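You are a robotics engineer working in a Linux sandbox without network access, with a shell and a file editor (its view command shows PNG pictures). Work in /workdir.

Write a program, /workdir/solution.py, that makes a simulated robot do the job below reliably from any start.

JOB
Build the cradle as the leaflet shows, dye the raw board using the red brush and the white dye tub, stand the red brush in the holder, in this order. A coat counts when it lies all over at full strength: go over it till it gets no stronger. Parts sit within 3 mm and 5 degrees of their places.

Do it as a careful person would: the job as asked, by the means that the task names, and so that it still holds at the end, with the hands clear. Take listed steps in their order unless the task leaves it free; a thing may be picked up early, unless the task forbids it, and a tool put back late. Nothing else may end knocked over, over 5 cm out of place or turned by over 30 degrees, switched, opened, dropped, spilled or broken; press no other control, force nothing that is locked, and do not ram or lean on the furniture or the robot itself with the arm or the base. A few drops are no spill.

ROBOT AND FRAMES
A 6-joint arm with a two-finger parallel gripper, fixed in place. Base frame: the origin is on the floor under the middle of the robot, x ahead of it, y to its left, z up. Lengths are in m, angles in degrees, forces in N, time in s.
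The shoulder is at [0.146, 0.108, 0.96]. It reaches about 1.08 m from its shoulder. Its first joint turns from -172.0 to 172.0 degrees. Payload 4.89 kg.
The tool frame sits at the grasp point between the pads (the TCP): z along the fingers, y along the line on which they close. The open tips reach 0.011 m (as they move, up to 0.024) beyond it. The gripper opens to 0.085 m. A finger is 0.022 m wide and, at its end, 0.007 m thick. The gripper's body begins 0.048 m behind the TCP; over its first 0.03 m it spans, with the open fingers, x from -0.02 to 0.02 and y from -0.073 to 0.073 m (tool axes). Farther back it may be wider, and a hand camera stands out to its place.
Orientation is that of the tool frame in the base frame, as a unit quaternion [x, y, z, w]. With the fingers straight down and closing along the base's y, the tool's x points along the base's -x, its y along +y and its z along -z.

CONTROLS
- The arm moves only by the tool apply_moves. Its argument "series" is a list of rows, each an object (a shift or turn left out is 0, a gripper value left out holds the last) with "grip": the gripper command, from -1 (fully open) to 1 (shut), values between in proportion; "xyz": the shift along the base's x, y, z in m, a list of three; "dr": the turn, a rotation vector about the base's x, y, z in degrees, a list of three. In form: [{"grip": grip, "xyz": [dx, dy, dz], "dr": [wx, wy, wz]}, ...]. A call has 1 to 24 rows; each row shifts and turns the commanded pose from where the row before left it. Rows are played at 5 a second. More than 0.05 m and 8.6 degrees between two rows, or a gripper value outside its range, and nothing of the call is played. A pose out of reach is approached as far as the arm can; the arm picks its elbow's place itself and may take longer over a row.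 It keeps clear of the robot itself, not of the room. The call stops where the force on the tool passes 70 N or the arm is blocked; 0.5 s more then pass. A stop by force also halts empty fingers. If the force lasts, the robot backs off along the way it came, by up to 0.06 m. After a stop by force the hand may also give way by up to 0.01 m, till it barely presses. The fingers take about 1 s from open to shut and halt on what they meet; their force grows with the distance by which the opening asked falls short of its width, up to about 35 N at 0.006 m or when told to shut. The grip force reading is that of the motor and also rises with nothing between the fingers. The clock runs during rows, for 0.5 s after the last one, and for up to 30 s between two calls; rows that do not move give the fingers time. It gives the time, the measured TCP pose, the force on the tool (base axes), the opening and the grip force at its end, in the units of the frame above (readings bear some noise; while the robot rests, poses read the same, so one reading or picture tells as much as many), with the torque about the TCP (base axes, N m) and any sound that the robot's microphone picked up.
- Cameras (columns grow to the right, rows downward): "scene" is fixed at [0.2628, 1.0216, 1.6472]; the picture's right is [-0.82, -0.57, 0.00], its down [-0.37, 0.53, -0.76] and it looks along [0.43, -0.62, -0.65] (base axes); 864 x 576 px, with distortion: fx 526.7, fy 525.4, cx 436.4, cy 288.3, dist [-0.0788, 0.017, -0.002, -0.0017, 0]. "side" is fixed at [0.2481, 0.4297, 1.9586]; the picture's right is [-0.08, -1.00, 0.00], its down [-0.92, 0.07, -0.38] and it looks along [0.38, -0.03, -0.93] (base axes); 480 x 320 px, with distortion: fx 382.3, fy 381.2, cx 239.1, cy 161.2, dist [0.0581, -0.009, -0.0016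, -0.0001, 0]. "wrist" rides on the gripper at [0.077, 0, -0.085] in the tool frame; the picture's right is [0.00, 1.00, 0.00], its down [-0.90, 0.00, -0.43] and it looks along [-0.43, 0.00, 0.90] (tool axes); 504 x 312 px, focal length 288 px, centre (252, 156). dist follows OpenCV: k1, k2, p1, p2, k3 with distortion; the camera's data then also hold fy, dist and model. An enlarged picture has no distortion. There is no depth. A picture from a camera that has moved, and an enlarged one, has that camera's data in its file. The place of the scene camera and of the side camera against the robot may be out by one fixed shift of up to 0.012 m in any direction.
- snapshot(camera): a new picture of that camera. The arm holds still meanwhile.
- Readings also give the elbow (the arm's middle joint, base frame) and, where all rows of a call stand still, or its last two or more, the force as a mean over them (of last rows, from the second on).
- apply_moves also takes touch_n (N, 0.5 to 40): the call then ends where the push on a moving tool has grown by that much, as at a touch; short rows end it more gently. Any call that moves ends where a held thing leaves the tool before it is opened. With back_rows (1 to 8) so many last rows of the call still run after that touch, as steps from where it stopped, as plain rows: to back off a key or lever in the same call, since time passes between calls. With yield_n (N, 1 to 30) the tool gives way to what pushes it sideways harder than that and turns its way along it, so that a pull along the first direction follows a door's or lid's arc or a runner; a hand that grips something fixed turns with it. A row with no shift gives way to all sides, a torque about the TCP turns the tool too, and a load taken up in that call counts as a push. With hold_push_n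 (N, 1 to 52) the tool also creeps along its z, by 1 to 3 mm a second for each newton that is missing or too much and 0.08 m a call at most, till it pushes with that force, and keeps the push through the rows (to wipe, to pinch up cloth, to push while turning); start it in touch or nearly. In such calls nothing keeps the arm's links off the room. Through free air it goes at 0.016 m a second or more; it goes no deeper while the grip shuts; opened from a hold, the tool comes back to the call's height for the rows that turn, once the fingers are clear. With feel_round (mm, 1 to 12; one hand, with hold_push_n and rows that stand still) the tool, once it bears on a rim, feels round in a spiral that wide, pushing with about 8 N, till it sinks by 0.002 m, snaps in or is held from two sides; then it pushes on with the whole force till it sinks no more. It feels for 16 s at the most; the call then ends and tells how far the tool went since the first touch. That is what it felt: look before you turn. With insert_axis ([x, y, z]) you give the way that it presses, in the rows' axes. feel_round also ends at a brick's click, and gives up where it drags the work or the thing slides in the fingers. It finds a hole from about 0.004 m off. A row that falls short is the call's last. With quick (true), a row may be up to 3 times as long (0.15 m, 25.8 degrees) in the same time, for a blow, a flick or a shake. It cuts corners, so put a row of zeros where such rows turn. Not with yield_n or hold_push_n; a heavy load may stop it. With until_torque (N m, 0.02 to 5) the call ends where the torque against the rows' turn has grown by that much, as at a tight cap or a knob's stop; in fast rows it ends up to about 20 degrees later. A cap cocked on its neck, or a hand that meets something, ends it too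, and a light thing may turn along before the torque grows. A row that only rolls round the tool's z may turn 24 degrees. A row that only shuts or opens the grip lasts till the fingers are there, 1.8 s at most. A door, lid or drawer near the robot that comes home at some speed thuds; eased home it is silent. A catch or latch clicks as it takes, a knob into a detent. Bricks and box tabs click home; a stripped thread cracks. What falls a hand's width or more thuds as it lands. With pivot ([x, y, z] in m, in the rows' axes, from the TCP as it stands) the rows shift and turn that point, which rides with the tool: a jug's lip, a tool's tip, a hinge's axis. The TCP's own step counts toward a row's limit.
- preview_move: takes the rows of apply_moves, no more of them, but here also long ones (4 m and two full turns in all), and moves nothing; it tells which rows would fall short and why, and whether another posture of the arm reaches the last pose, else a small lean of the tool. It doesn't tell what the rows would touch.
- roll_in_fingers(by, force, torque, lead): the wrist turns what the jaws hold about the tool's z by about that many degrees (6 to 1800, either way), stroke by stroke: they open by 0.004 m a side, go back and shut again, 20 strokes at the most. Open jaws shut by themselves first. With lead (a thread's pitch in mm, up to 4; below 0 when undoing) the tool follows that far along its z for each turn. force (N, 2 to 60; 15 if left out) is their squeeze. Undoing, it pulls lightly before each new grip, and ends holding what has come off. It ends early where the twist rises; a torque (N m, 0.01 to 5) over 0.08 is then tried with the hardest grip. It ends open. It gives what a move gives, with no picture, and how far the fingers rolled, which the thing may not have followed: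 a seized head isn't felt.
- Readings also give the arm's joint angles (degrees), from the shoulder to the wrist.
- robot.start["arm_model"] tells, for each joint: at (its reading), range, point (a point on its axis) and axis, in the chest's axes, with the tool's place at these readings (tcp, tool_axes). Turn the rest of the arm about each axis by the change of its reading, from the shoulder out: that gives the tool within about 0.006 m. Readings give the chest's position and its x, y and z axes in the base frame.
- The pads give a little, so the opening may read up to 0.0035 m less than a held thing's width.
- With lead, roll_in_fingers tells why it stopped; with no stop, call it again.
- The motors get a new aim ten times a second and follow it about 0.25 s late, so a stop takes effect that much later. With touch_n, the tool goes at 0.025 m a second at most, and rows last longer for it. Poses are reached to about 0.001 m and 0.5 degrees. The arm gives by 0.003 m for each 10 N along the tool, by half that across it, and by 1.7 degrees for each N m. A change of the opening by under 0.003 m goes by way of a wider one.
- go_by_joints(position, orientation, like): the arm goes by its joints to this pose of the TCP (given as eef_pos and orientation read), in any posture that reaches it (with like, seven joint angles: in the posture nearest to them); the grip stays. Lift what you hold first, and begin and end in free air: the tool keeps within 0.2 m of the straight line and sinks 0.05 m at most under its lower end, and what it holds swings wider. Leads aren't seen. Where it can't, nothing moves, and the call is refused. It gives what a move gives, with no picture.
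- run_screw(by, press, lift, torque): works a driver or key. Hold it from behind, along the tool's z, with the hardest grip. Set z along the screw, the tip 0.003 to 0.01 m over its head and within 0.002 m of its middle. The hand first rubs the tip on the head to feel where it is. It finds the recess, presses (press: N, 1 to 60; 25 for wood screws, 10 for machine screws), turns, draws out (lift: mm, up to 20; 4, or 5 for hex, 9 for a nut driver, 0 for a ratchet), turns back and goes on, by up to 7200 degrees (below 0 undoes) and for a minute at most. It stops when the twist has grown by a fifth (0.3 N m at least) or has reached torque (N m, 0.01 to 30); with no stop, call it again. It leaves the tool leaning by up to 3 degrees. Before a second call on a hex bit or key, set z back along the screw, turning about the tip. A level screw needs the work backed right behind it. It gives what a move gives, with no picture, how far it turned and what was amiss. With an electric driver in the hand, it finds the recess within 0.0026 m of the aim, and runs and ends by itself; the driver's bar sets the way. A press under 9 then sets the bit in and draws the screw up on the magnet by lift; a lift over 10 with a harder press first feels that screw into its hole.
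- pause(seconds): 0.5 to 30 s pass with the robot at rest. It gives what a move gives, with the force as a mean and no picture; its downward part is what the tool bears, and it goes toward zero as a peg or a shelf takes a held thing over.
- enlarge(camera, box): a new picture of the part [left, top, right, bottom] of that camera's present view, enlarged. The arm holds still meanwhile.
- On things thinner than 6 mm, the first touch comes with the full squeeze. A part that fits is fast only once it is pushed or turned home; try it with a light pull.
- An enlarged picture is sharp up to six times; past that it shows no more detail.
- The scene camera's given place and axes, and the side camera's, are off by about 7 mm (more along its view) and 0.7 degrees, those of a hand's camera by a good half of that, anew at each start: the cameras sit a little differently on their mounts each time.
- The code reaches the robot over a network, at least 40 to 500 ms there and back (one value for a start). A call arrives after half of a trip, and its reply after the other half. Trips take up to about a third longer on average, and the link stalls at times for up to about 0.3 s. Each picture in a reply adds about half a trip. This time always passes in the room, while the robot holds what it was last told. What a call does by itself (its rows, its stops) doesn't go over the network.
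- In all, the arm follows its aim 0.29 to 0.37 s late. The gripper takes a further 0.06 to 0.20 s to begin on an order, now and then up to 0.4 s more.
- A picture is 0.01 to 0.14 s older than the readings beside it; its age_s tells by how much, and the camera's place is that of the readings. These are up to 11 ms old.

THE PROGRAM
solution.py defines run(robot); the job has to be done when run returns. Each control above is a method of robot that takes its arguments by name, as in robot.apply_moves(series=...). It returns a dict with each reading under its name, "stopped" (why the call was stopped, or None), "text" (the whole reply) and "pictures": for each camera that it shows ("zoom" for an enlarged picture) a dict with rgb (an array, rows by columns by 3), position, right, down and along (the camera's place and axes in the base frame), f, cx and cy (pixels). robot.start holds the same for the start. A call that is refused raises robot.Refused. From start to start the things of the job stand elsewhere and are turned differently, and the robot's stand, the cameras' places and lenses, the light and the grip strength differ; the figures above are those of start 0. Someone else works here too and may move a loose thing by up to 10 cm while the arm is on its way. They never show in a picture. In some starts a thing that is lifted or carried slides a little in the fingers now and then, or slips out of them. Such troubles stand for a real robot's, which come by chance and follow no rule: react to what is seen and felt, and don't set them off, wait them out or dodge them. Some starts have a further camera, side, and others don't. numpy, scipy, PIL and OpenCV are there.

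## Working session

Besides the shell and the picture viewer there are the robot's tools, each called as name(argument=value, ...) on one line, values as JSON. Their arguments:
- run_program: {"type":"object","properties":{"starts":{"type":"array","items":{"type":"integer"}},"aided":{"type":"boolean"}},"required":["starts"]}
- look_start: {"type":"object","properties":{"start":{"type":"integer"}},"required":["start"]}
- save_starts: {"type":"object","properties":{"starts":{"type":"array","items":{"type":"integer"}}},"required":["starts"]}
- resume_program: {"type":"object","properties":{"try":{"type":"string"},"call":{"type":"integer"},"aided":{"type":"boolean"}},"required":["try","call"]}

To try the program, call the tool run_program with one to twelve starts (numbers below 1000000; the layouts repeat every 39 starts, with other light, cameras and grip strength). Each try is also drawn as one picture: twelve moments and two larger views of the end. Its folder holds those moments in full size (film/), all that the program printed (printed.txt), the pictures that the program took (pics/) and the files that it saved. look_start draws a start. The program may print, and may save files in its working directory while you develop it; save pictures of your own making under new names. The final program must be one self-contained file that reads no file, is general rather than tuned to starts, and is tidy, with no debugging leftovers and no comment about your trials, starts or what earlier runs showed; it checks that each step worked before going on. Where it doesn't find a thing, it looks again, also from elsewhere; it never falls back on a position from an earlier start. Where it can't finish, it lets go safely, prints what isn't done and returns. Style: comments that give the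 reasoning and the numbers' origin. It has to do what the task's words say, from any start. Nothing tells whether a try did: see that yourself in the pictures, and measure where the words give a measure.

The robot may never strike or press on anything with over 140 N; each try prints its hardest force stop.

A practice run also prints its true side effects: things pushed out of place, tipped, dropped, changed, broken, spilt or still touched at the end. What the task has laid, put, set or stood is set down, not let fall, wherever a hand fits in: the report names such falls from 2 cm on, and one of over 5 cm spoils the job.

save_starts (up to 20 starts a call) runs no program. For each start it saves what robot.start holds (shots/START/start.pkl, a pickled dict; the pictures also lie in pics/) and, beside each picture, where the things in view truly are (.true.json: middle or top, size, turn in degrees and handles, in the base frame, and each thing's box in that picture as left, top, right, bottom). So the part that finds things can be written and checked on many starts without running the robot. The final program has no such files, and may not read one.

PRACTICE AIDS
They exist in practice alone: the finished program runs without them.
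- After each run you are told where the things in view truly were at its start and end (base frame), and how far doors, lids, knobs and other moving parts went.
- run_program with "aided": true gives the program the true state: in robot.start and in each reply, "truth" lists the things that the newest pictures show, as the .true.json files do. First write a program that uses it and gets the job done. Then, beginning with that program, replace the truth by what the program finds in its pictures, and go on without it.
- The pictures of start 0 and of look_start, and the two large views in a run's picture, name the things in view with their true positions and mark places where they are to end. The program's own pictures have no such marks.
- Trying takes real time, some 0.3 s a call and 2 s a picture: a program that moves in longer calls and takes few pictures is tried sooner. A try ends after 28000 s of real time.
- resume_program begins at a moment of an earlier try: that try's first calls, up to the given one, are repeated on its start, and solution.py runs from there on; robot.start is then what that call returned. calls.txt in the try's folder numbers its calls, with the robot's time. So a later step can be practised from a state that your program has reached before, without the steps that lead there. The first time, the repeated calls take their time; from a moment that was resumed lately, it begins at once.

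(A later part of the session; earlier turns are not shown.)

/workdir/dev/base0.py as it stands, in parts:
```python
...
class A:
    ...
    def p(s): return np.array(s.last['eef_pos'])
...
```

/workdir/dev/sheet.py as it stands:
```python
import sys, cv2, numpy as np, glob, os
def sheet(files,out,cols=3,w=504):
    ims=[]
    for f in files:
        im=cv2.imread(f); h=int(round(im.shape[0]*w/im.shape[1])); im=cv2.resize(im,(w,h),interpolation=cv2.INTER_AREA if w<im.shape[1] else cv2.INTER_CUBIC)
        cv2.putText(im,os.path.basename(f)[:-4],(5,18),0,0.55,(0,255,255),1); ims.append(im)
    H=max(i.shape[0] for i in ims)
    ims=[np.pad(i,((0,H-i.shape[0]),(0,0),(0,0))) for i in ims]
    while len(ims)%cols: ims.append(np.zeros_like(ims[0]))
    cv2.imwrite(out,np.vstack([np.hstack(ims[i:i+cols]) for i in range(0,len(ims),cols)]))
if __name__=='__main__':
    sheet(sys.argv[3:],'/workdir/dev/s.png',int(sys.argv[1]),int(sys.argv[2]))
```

```bash
cd /workdir; head -40 runs/005_start0/printed.txt | cut -c1-170; ls runs/005_start0/pics/*.png | wc -l; python3 dev/sheet.py 4 480 $(ls runs/005_start0/pics/*.png | grep -v 000_ | tail -n +11)
```

```text
go [0.55 0.28 1.15] err [-0.0022  0.0007 -0.0008] 0.11 t 2.9 F [-0.8, -0.4, -0.1] [16.2, 7.4, 0.0, 81.1, 88.5, 90.1, 16.2] []
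4.0 [0.5479, 0.2803, 1.1493] [0.0, 1.0, 0.0, 0.0]
5.1 [0.5479, 0.2803, 1.1493] [0.0, 1.0, 0.0, 0.0]
6.3 [0.5479, 0.2803, 1.1493] [0.0, 1.0, 0.0, 0.0]
7.4 [0.5479, 0.2803, 1.1493] [0.0, 1.0, 0.0, 0.0]
8.3 [0.5485, 0.2796, 1.1491] [0.0, 1.0, 0.0, 0.0]
9.2 [0.5485, 0.2797, 1.1491] [0.0, 1.0, 0.0, 0.0]
10.2 [0.5498, 0.2792, 1.1501] [0.0, 1.0, 0.0, 0.0]
11.1 [0.5503, 0.2798, 1.1499] [0.0, 1.0, 0.0, 0.0]
go [0.7145 0.285  0.9468] err [ 0.0009 -0.001   0.0029] 0.16 t 13.0 F [-0.3, -0.6, 0.0] [12.6, 32.9, 0.0, 75.8, 108.5, 90.0, 12.6] []
go [0.7145 0.285  0.9468] err [ 0.0006  0.0003 -0.001 ] 0.0 t 15.3 F [0.4, 0.3, -0.7] [12.7, 33.0, 0.0, 76.1, 109.1, 90.0, 12.8] []
   settled [ 0.0006  0.0003 -0.001 ] [0. 0. 0.]
go [0.7768 0.285  0.9465] err [-0.0012  0.0011 -0.0018] 0.46 t 18.1 F [0.4, 0.3, 1.3] [10.5, 61.9, 0.0, 21.4, 59.0, 85.9, 9.6] []
go [0.7768 0.285  0.9465] err [ 0.001   0.0013 -0.0004] 0.18 t 20.4 F [0.5, 0.8, -0.5] [10.3, 63.4, 0.0, 18.3, 56.9, 85.5, 9.2] []
   settled [ 0.0009  0.0013 -0.0004] [0.14 0.18 0.09]
go [0.7127 0.285  1.0463] err [ 0.0006 -0.0038 -0.0007] 0.36 t 23.0 F [-0.4, 0.1, 0.6] [11.7, 35.4, 0.0, 55.4, 81.3, 88.0, 11.6] []
go [0.7127 0.285  1.0463] err [-0.0003  0.0014  0.0004] 0.24 t 25.2 F [0.0, -0.7, -0.8] [12.2, 35.6, 0.0, 54.9, 81.0, 88.0, 12.0] []
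   settled [-0.0003  0.0014  0.0004] [ 0.   -0.24  0.  ]
go [0.7458 0.2863 0.9794] err [0.0003 0.0014 0.0006] 0.4 t 28.9 F [0.7, 1.1, 0.7] [15.8, 44.1, 0.0, 50.6, 83.5, 100.6, -43.0] []
go [0.7458 0.2863 0.9794] err [-0.0007  0.0004 -0.0006] 0.3 t 31.2 F [-0.2, -0.5, -0.1] [15.6, 43.6, 0.0, 51.6, 84.4, 100.1, -43.3] []
   settled [-0.0006  0.0006 -0.0003] [ 0.37  0.07 -0.13]
go [0.745  0.233  0.9919] err [-0.0007 -0.0009  0.0017] 0.49 t 34.2 F [-0.5, 0.0, 0.0] [8.1, 32.2, 0.0, 70.2, 102.7, 90.2, -82.2] []
go [0.745  0.233  0.9919] err [0.0013 0.0002 0.0004] 0.28 t 36.5 F [-0.8, 0.4, 0.1] [8.1, 32.6, 0.0, 69.7, 102.3, 89.8, -81.7] []
   settled [0.0013 0.0001 0.0004] [ 0.16 -0.   -0.16]
go [0.7323 0.2924 0.9985] err [-0.0009  0.0008 -0.0008] 0.31 t 40.1 F [-1.2, 0.2, -0.8] [18.0, 29.1, 0.0, 80.4, 123.2, 105.0, -133.9] []
go [0.7323 0.2924 0.9985] err [-0.0002  0.     -0.0002] 0.19 t 42.4 F [0.2, -0.6, -1.0] [17.9, 29.1, 0.0, 80.3, 123.2, 104.9, -133.9] []
   settled [-0.0003  0.     -0.0003] [-0.15 -0.11 -0.03]
go [0.6727 0.2433 0.98  ] err [-0.0004 -0.0009  0.0009] 0.4 t 47.6 F [0.0, 0.7, 0.2] [8.5, 19.7, 0.0, 94.0, 123.3, 86.4, -20.9] []
go [0.6727 0.2433 0.98  ] err [-0.0001  0.0005 -0.    ] 0.4 t 49.9 F [0.0, -0.9, -0.1] [8.7, 20.1, 0.0, 93.5, 122.7, 86.5, -21.4] []
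   settled [0.     0.0004 0.0001] [-0.12  0.11  0.24]
go [0.7524 0.2723 0.9985] err [-0.0007  0.0003 -0.0003] 0.22 t 54.3 F [0.6, -0.3, -0.2] [5.2, 38.0, 0.0, 59.9, 89.1, 71.8, 63.9] []
go [0.7524 0.2723 0.9985] err [ 0.     -0.0003 -0.0001] 0.09 t 56.6 F [0.4, -0.1, 0.3] [5.1, 38.0, 0.0, 59.9, 89.2, 71.8, 63.7] []
   settled [-0.0001 -0.0002 -0.0001] [0.06 0.04 0.05]
go [0.745  0.2536 0.9965] err [ 0.0013  0.0004 -0.0006] 0.23 t 59.4 F [-0.9, 0.4, 0.4] [1.5, 30.4, 0.0, 76.2, 107.1, 65.0, 91.8] []
go [0.745  0.2536 0.9965] err [-0.0006 -0.0006  0.0003] 0.25 t 61.6 F [0.2, 0.2, -0.6] [1.4, 30.1, 0.0, 76.5, 107.1, 65.1, 91.5] []
   settled [-0.0006 -0.0006  0.0002] [-0.17  0.18 -0.04]
go [0.7355 0.2737 0.9985] err [ 0.0011 -0.0002  0.0005] 0.31 t 64.8 F [0.3, -0.6, 0.3] [6.8, 25.3, 0.0, 86.3, 126.8, 76.4, 138.7] []
go [0.7355 0.2737 0.9985] err [-0.0006 -0.     -0.0004] 0.46 t 67.0 F [0.2, -1.0, 0.6] [7.0, 25.3, 0.0, 86.3, 126.4, 76.7, 139.2] []
   settled [-0.0006 -0.     -0.0005] [-0.03  0.07 -0.3 ]
go [0.736  0.285  0.9016] err [ 0.0011  0.0003 -0.0002] 0.43 t 72.4 F [0.2, -0.8, 0.5] [12.3, 37.9, 0.0, 74.9, 112.8, 89.8, 11.8] []
41
```

View /workdir/dev/s.png

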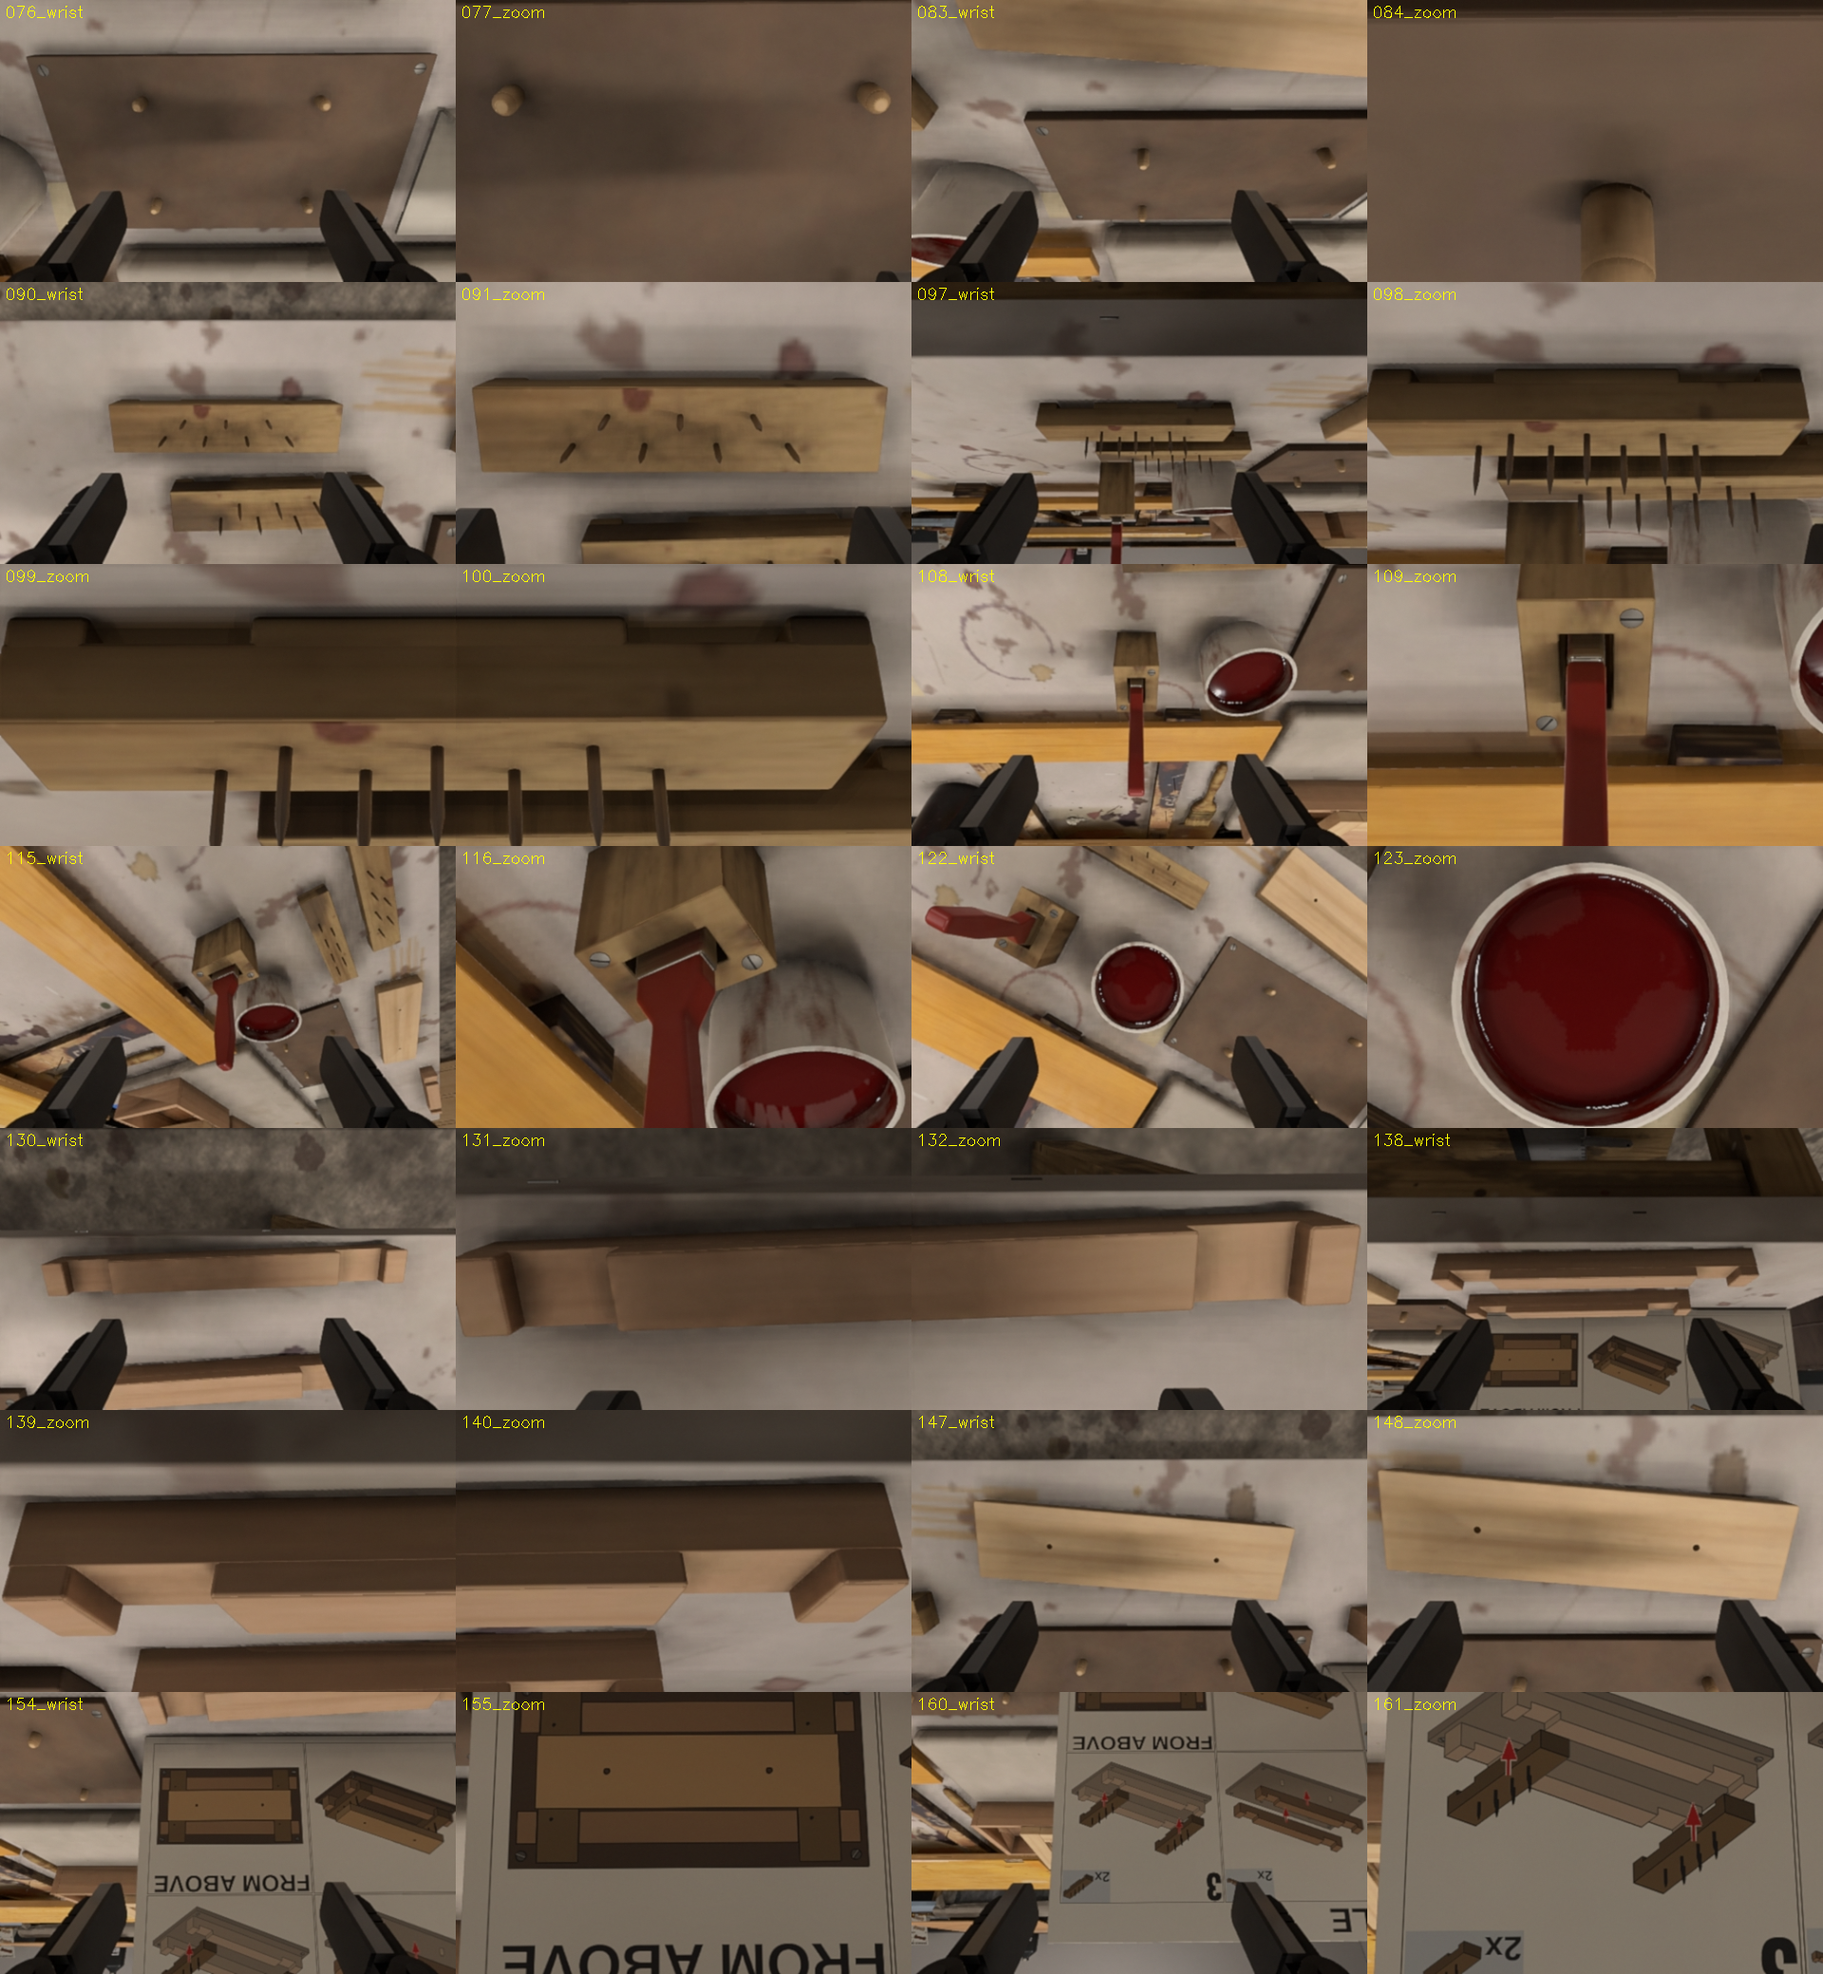

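```bash
cd /workdir; cat > dev/ba.py <<'EOF'
import json, glob, cv2, numpy as np, sys, pickle
from scipy.spatial.transform import Rotation as Rot
from scipy.optimize import least_squares
def load(f):
    j=json.load(open(f[:-4]+'.json')); j['rgb']=cv2.imread(f)[:,:,::-1].copy(); j['name']=f.split('/')[-1][:-4]
    R=np.column_stack([j['right'],j['down'],j['along']]); u,_,vt=np.linalg.svd(R); j['R']=u@vt; j['t']=np.array(j['position']); return j
def cam(j,m):
    return j['R']@Rot.from_rotvec(m[:3]).as_matrix(), j['t']+j['R']@m[3:6], j['f']*(1+(m[6] if len(m)>6 else 0))
def proj(j,m,P):
    R,t,f=cam(j,m); q=(np.atleast_2d(P)-t)@R
    return np.column_stack([f*q[:,0]/q[:,2]+j['cx']-.5,f*q[:,1]/q[:,2]+j['cy']-.5])
def back(j,m,uv,z):
    R,t,f=cam(j,m); uv=np.atleast_2d(uv)
    d=np.column_stack([(uv[:,0]+.5-j['cx'])/f,(uv[:,1]+.5-j['cy'])/f,np.ones(len(uv))])@R.T
    return t+d*((z-t[2])/d[:,2])[:,None]
def ortho(j,m,x0,x1,y0,y1,z,res):
    xs=np.arange(x0,x1,res); ys=np.arange(y0,y1,res); X,Y=np.meshgrid(xs,ys,indexing='ij')
    uv=proj(j,m,np.column_stack([X.ravel(),Y.ravel(),np.full(X.size,z)])).astype(np.float32)
    return cv2.remap(j['rgb'],uv[:,0].reshape(X.shape),uv[:,1].reshape(X.shape),cv2.INTER_CUBIC)
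if __name__=='__main__':
    V=[load(f) for f in sorted(glob.glob(sys.argv[1]+'/pics/*_wrist.png'))[1:]]
    sift=cv2.SIFT_create(contrastThreshold=0.015,enable_precise_upscale=True)
    mask=np.full((312,504),255,np.uint8); mask[205:,:150]=0; mask[205:,350:]=0
    for v in V:
        k,d=sift.detectAndCompute(cv2.cvtColor(v['rgb'],cv2.COLOR_RGB2GRAY),mask); v['k']=np.array([p.pt for p in k]); v['d']=d; v['s']=np.array([p.size for p in k])
    pairs=[]
    def rays(j,m,uv):
        R,t,f=cam(j,m); d=np.column_stack([(uv[:,0]+.5-j['cx'])/f,(uv[:,1]+.5-j['cy'])/f,np.ones(len(uv))])@R.T
        return t,d/np.linalg.norm(d,axis=1)[:,None]
    def res(a,b,ua,ub,m):
        ta,da=rays(a,m,ua); tb,db=rays(b,m,ub); n=np.cross(da,db); nn=np.linalg.norm(n,axis=1)
        s=np.einsum('ij,ij->i',np.cross(tb-ta,db),n)/nn**2; s2=np.einsum('ij,ij->i',np.cross(tb-ta,da),n)/nn**2
        return (n@(tb-ta))/nn/np.hypot(s,s2)*288, ta+da*s[:,None], nn
    for i,a in enumerate(V):
        for b in V[i+1:]:
            ms=[x[0] for x in cv2.BFMatcher().knnMatch(a['d'],b['d'],k=2) if x[0].distance<0.7*x[1].distance and a['s'][x[0].queryIdx]<10]
            if len(ms)<5: continue
            ua=a['k'][[x.queryIdx for x in ms]]; ub=b['k'][[x.trainIdx for x in ms]]
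            r,P,nn=res(a,b,ua,ub,np.zeros(7)); ok=(abs(r)<12)&(P[:,2]>0.77)&(P[:,2]<1.1)&(nn>0.1)
            if ok.sum()>3: pairs.append((a,b,ua[ok],ub[ok]))
    for n in (6,7):
        f=lambda m: np.concatenate([res(*p,m)[0] for p in pairs])
        s=least_squares(f,np.zeros(n),loss='soft_l1',f_scale=1,x_scale=0.001); s=least_squares(f,s.x,loss='cauchy',f_scale=0.3,x_scale=0.001)
        print(len(s.fun),np.degrees(s.x[:3]),s.x[3:]*1000,'med',np.median(abs(s.fun)), 'before',np.median(abs(f(np.zeros(6)))))
        print('sd',np.sqrt(np.diag(np.linalg.inv(s.jac.T@s.jac)))*0.3*1000)
        z=np.concatenate([res(*p,s.x)[1][:,2] for p in pairs]); print(np.histogram(z,np.arange(0.795,0.81,0.001))[0])
        if n==6: np.save(sys.argv[1]+'/mount.npy',s.x)
EOF
python3 dev/ba.py runs/005_start0
```

```text
1042 [0.19466942 0.08901808 0.16237303] [2.13192285 0.22355168 7.06405779] med 0.19621997248129186 before 1.3683315786610222
sd [0.47120316 0.23971116 0.2470389  0.07581156 0.14861961 0.20241972]
[  7  17  34 141 174  35  40  35  20  22  18  17  13   5  15]
1042 [0.19443198 0.08900426 0.16243976] [ 2.13225986  0.22193964  7.07701001 -0.05796559] med 0.19607161370906384 before 1.3683315786610222
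sd [0.47281024 0.23990227 0.24779523 0.07605489 0.14982154 0.31242566
 1.09210315]
[  7  17  35 140 174  35  40  35  20  22  18  17  13   5  15]
```

```bash
cd /workdir; cat > dev/meas.py <<'EOF'
import sys; sys.path.insert(0,'dev')
from ba import *
D='runs/005_start0/pics/'; m=np.load('runs/005_start0/mount.npy')
def L(n): return load(glob.glob(D+n+'_*.png')[0])
def plane(j,o,ex,ey,w,h,res,grid=0.005):
    xs=np.arange(-w,w,res)+res/2; ys=np.arange(-h,h,res)+res/2; X,Y=np.meshgrid(xs,ys)
    P=np.array(o)+X.ravel()[:,None]*np.array(ex)+Y.ravel()[:,None]*np.array(ey)
    uv=proj(j,m,P).astype(np.float32)
    im=cv2.remap(j['rgb'],uv[:,0].reshape(X.shape),uv[:,1].reshape(X.shape),cv2.INTER_CUBIC)
    im=(255*(im/255.)**0.7).astype(np.uint8)
    ov=im.copy()
    for k in range(-int(w/grid),int(w/grid)+1):
        u=int(round((k*grid+w)/res)); cv2.line(ov,(u,0),(u,im.shape[0]),(0,255,255) if k%2==0 else (0,120,255),1)
        if k%2==0: cv2.putText(im,str(int(round(k*grid*1000))),(u-10,12),0,0.4,(255,255,0),1)
    for k in range(-int(h/grid),int(h/grid)+1):
        v=int(round((k*grid+h)/res)); cv2.line(ov,(0,v),(im.shape[1],v),(0,255,255) if k%2==0 else (0,120,255),1)
        if k%2==0: cv2.putText(im,str(int(round(k*grid*1000))),(0,v+4),0,0.4,(255,255,0),1)
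    return cv2.addWeighted(im,0.8,ov,0.2,0)
def save(ims):
    W=max(i.shape[1] for i in ims)
    cv2.imwrite('dev/s.png',np.vstack([np.pad(i,((0,4),(0,W-i.shape[1]),(0,0))) for i in ims])[:,:,::-1])
if __name__=='__main__':
    print(sorted(x.split('/')[-1] for x in glob.glob(D+'*.png')))
    fs=sorted(glob.glob(D+'*_wrist.png'))
    save([plane(load(fs[2]),[0.755,0.285,0.806],[0,1,0],[1,0,0],0.16,0.09,0.0002),plane(load(fs[5]),[0.755,0.285,0.806],[0,1,0],[1,0,0],0.16,0.09,0.0002)])
EOF
python3 dev/meas.py
```

```text
['000_scene.png', '000_side.png', '000_wrist.png', '017_wrist.png', '023_wrist.png', '028_wrist.png', '034_wrist.png', '040_wrist.png', '046_wrist.png', '052_wrist.png', '058_wrist.png', '064_wrist.png', '070_wrist.png', '076_wrist.png', '077_zoom.png', '083_wrist.png', '084_zoom.png', '090_wrist.png', '091_zoom.png', '097_wrist.png', '098_zoom.png', '099_zoom.png', '100_zoom.png', '108_wrist.png', '109_zoom.png', '115_wrist.png', '116_zoom.png', '122_wrist.png', '123_zoom.png', '130_wrist.png', '131_zoom.png', '132_zoom.png', '138_wrist.png', '139_zoom.png', '140_zoom.png', '147_wrist.png', '148_zoom.png', '154_wrist.png', '155_zoom.png', '160_wrist.png', '161_zoom.png']
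```

View /workdir/dev/s.png

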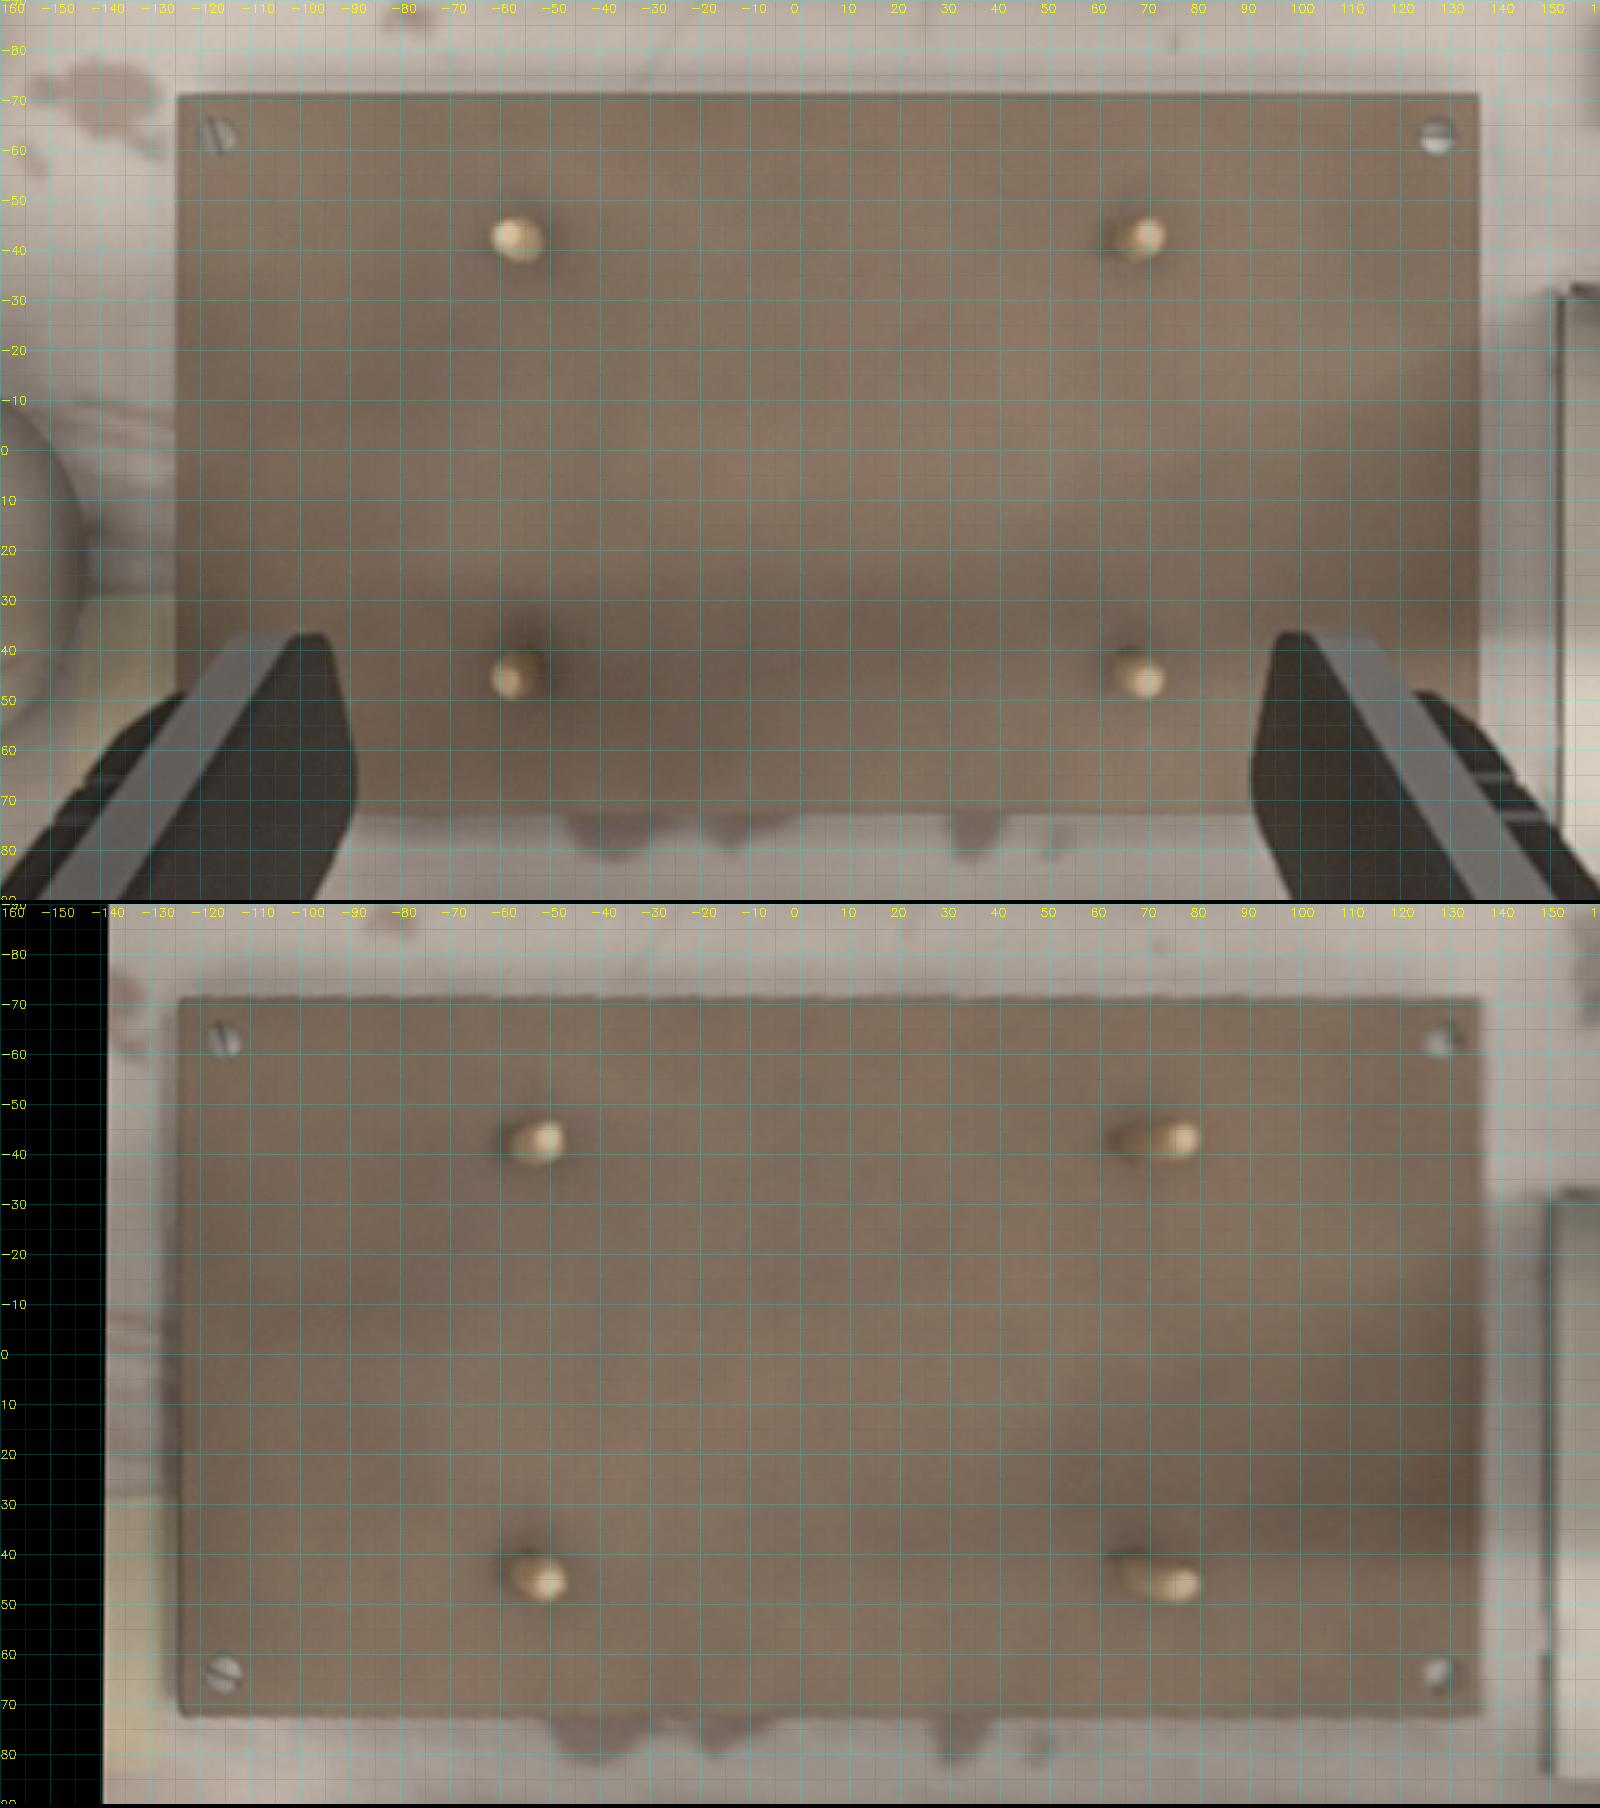

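```bash
cd /workdir; cat > dev/m2.py <<'EOF'
import sys; sys.path.insert(0,'dev')
from meas import *
c,s=np.cos(np.radians(92)),np.sin(np.radians(92))
ex=np.array([c,s,0]); ey=np.array([s,-c,0]); ez=np.array([0,0,-1.])
o=np.array([0.573,0.597,0.824])
ims=[]
ims.append(np.hstack([plane(L('131'),o-ex*0.1,ex,ey,0.04,0.02,0.0001),plane(L('132'),o+ex*0.1,ex,ey,0.04,0.02,0.0001)]))
o=np.array([0.573,0.597,0.812])-ey*0.012
ims.append(np.hstack([plane(L('139'),o-ex*0.1,ex,ez,0.04,0.016,0.0001),plane(L('140'),o+ex*0.1,ex,ez,0.04,0.016,0.0001)]))
ims.append(plane(L('091'),[0.613,0.009,0.820],[0,1,0],[1,0,0],0.08,0.02,0.0001))
ims.append(plane(L('098'),[0.598,0.009,0.810],[0,1,0],ez,0.08,0.015,0.0001))
ims.append(np.hstack([plane(L('083'),[0.7136,0.231,0.812],[0,1,0],ez,0.015,0.015,0.0001),plane(L('084'),[0.7136,0.231,0.812],[0,1,0],ez,0.015,0.015,0.0001),plane(L('098'),[0.607,0.009,0.830],[0,1,0],ez,0.045,0.015,0.0001)]))
save(ims)
EOF
python3 dev/m2.py
```

```text
(no output)
```

View /workdir/dev/s.png

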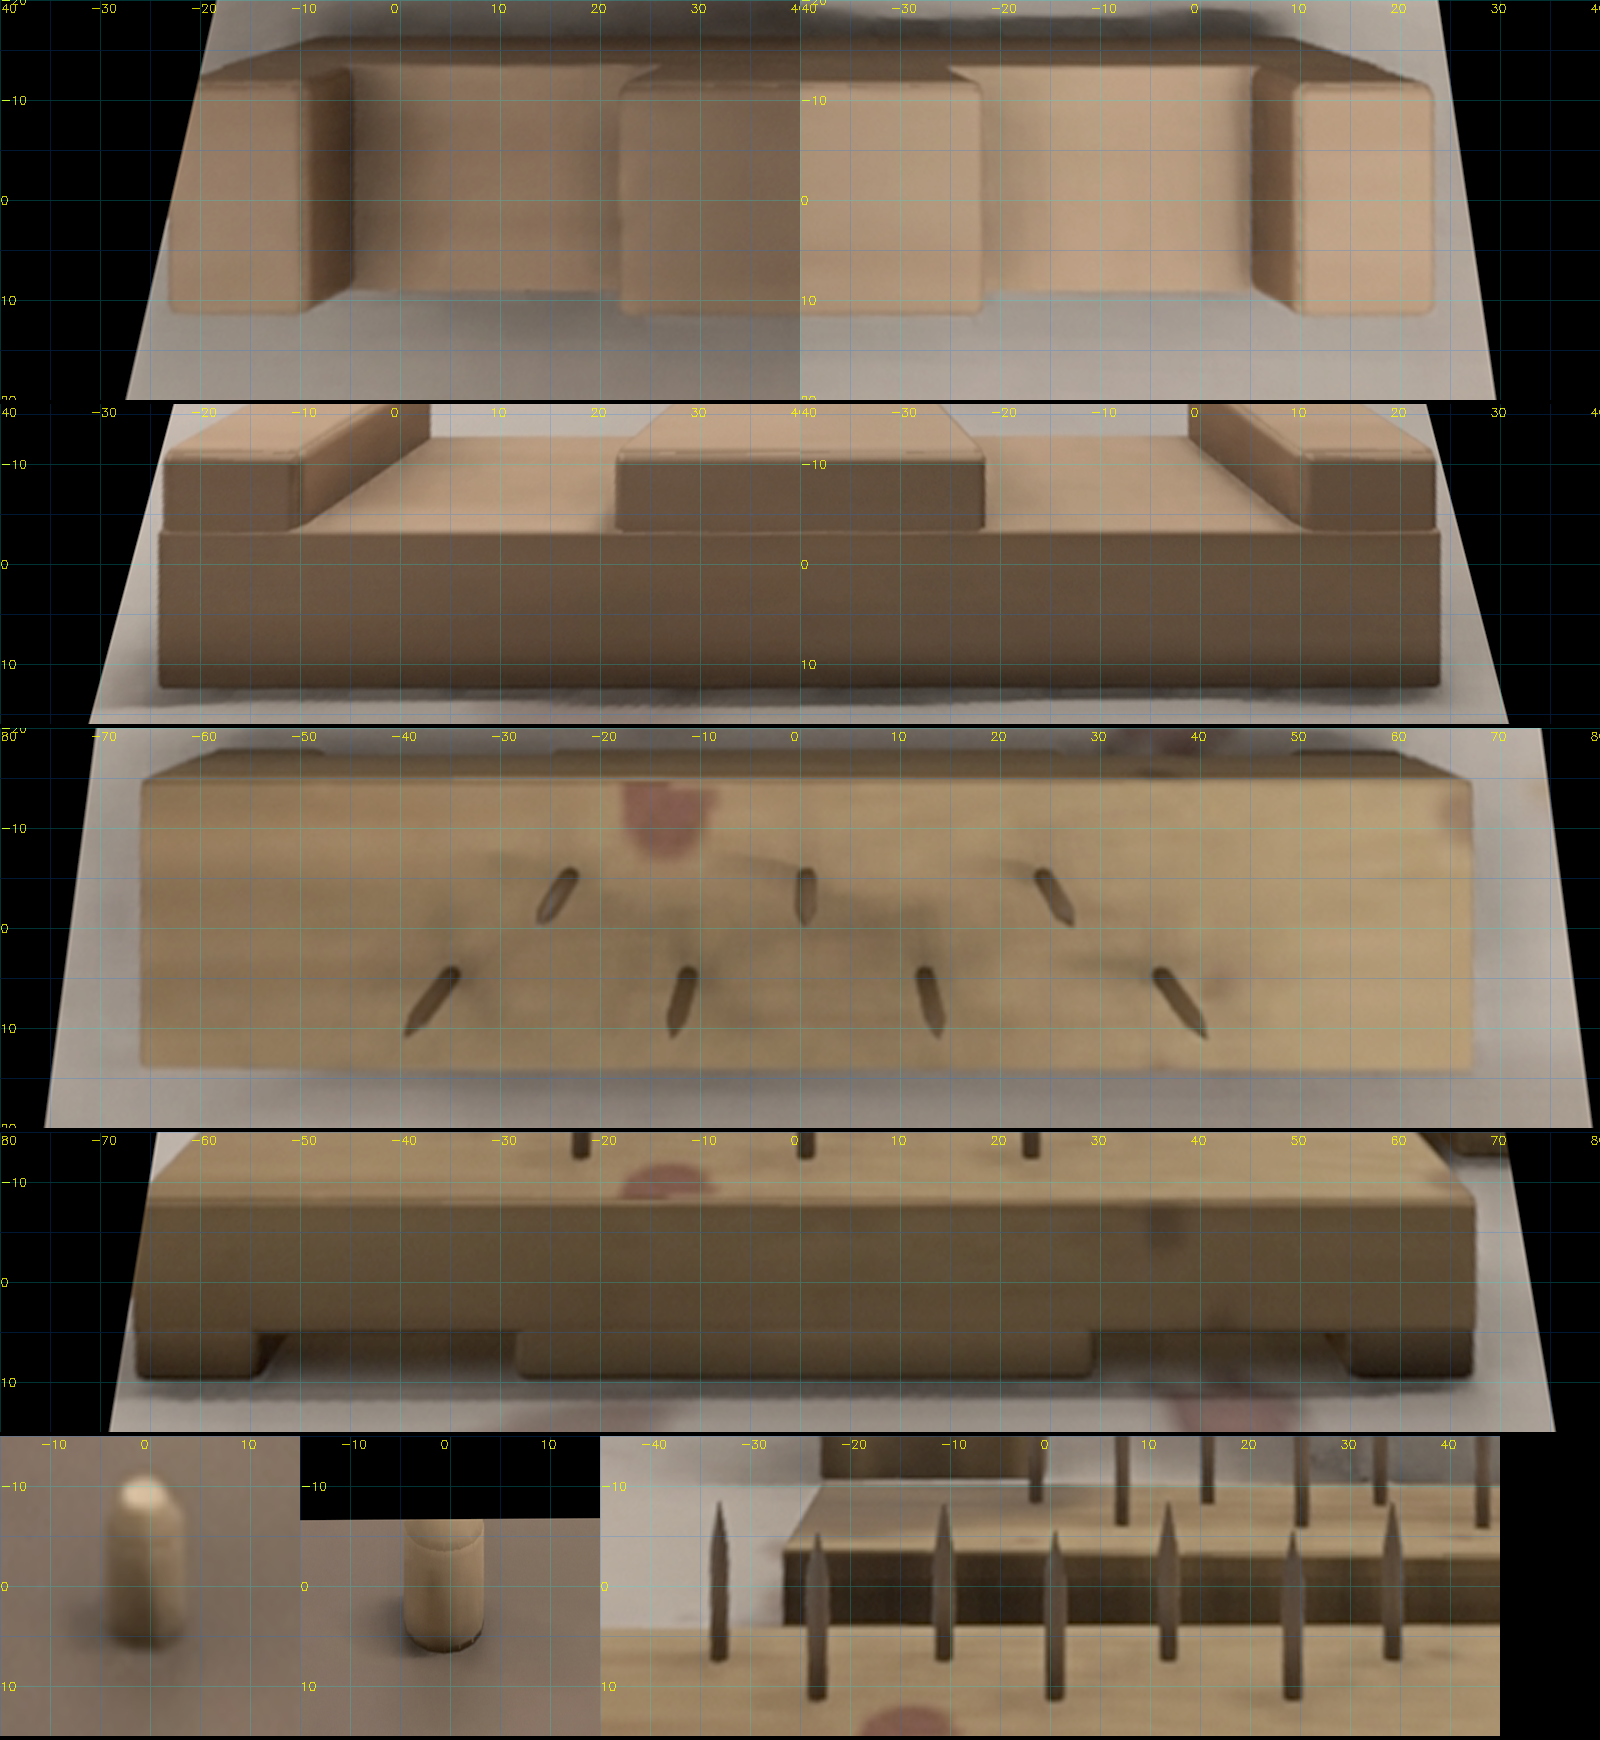

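```bash
cd /workdir; cat > dev/m2.py <<'EOF'
import sys; sys.path.insert(0,'dev')
from meas import *
import meas
meas.m[5]=0.006
ez=np.array([0,0,-1.])
ims=[]
ims.append(np.hstack([plane(L('109'),[0.778,-0.015,0.866],[0,1,0],[1,0,0],0.035,0.04,0.0002),plane(L('116'),[0.778,-0.015,0.866],[0,1,0],[1,0,0],0.035,0.04,0.0002),plane(L('122'),[0.778,-0.015,0.866],[0,1,0],[1,0,0],0.035,0.04,0.0002)]))
ims.append(np.hstack([plane(L('115'),[0.778,-0.021,0.886],[1,0,0],ez,0.04,0.1,0.0002),plane(L('116'),[0.778,-0.021,0.886],[1,0,0],ez,0.04,0.1,0.0002),plane(L('108'),[0.77,-0.015,0.886],[0,1,0],ez,0.03,0.1,0.0002),plane(L('097'),[0.778-0.028,-0.015,0.886],[0,1,0],ez,0.03,0.1,0.0002)]))
ims.append(np.hstack([plane(L('123'),[0.777,0.097,0.856],[0,1,0],[1,0,0],0.05,0.05,0.0002),plane(L('108'),[0.777,0.097,0.856],[0,1,0],[1,0,0],0.05,0.05,0.0002),plane(L('115'),[0.777,0.097,0.856],[0,1,0],[1,0,0],0.05,0.05,0.0002)]))
save(ims)
EOF
python3 dev/m2.py
```

```text
(no output)
```

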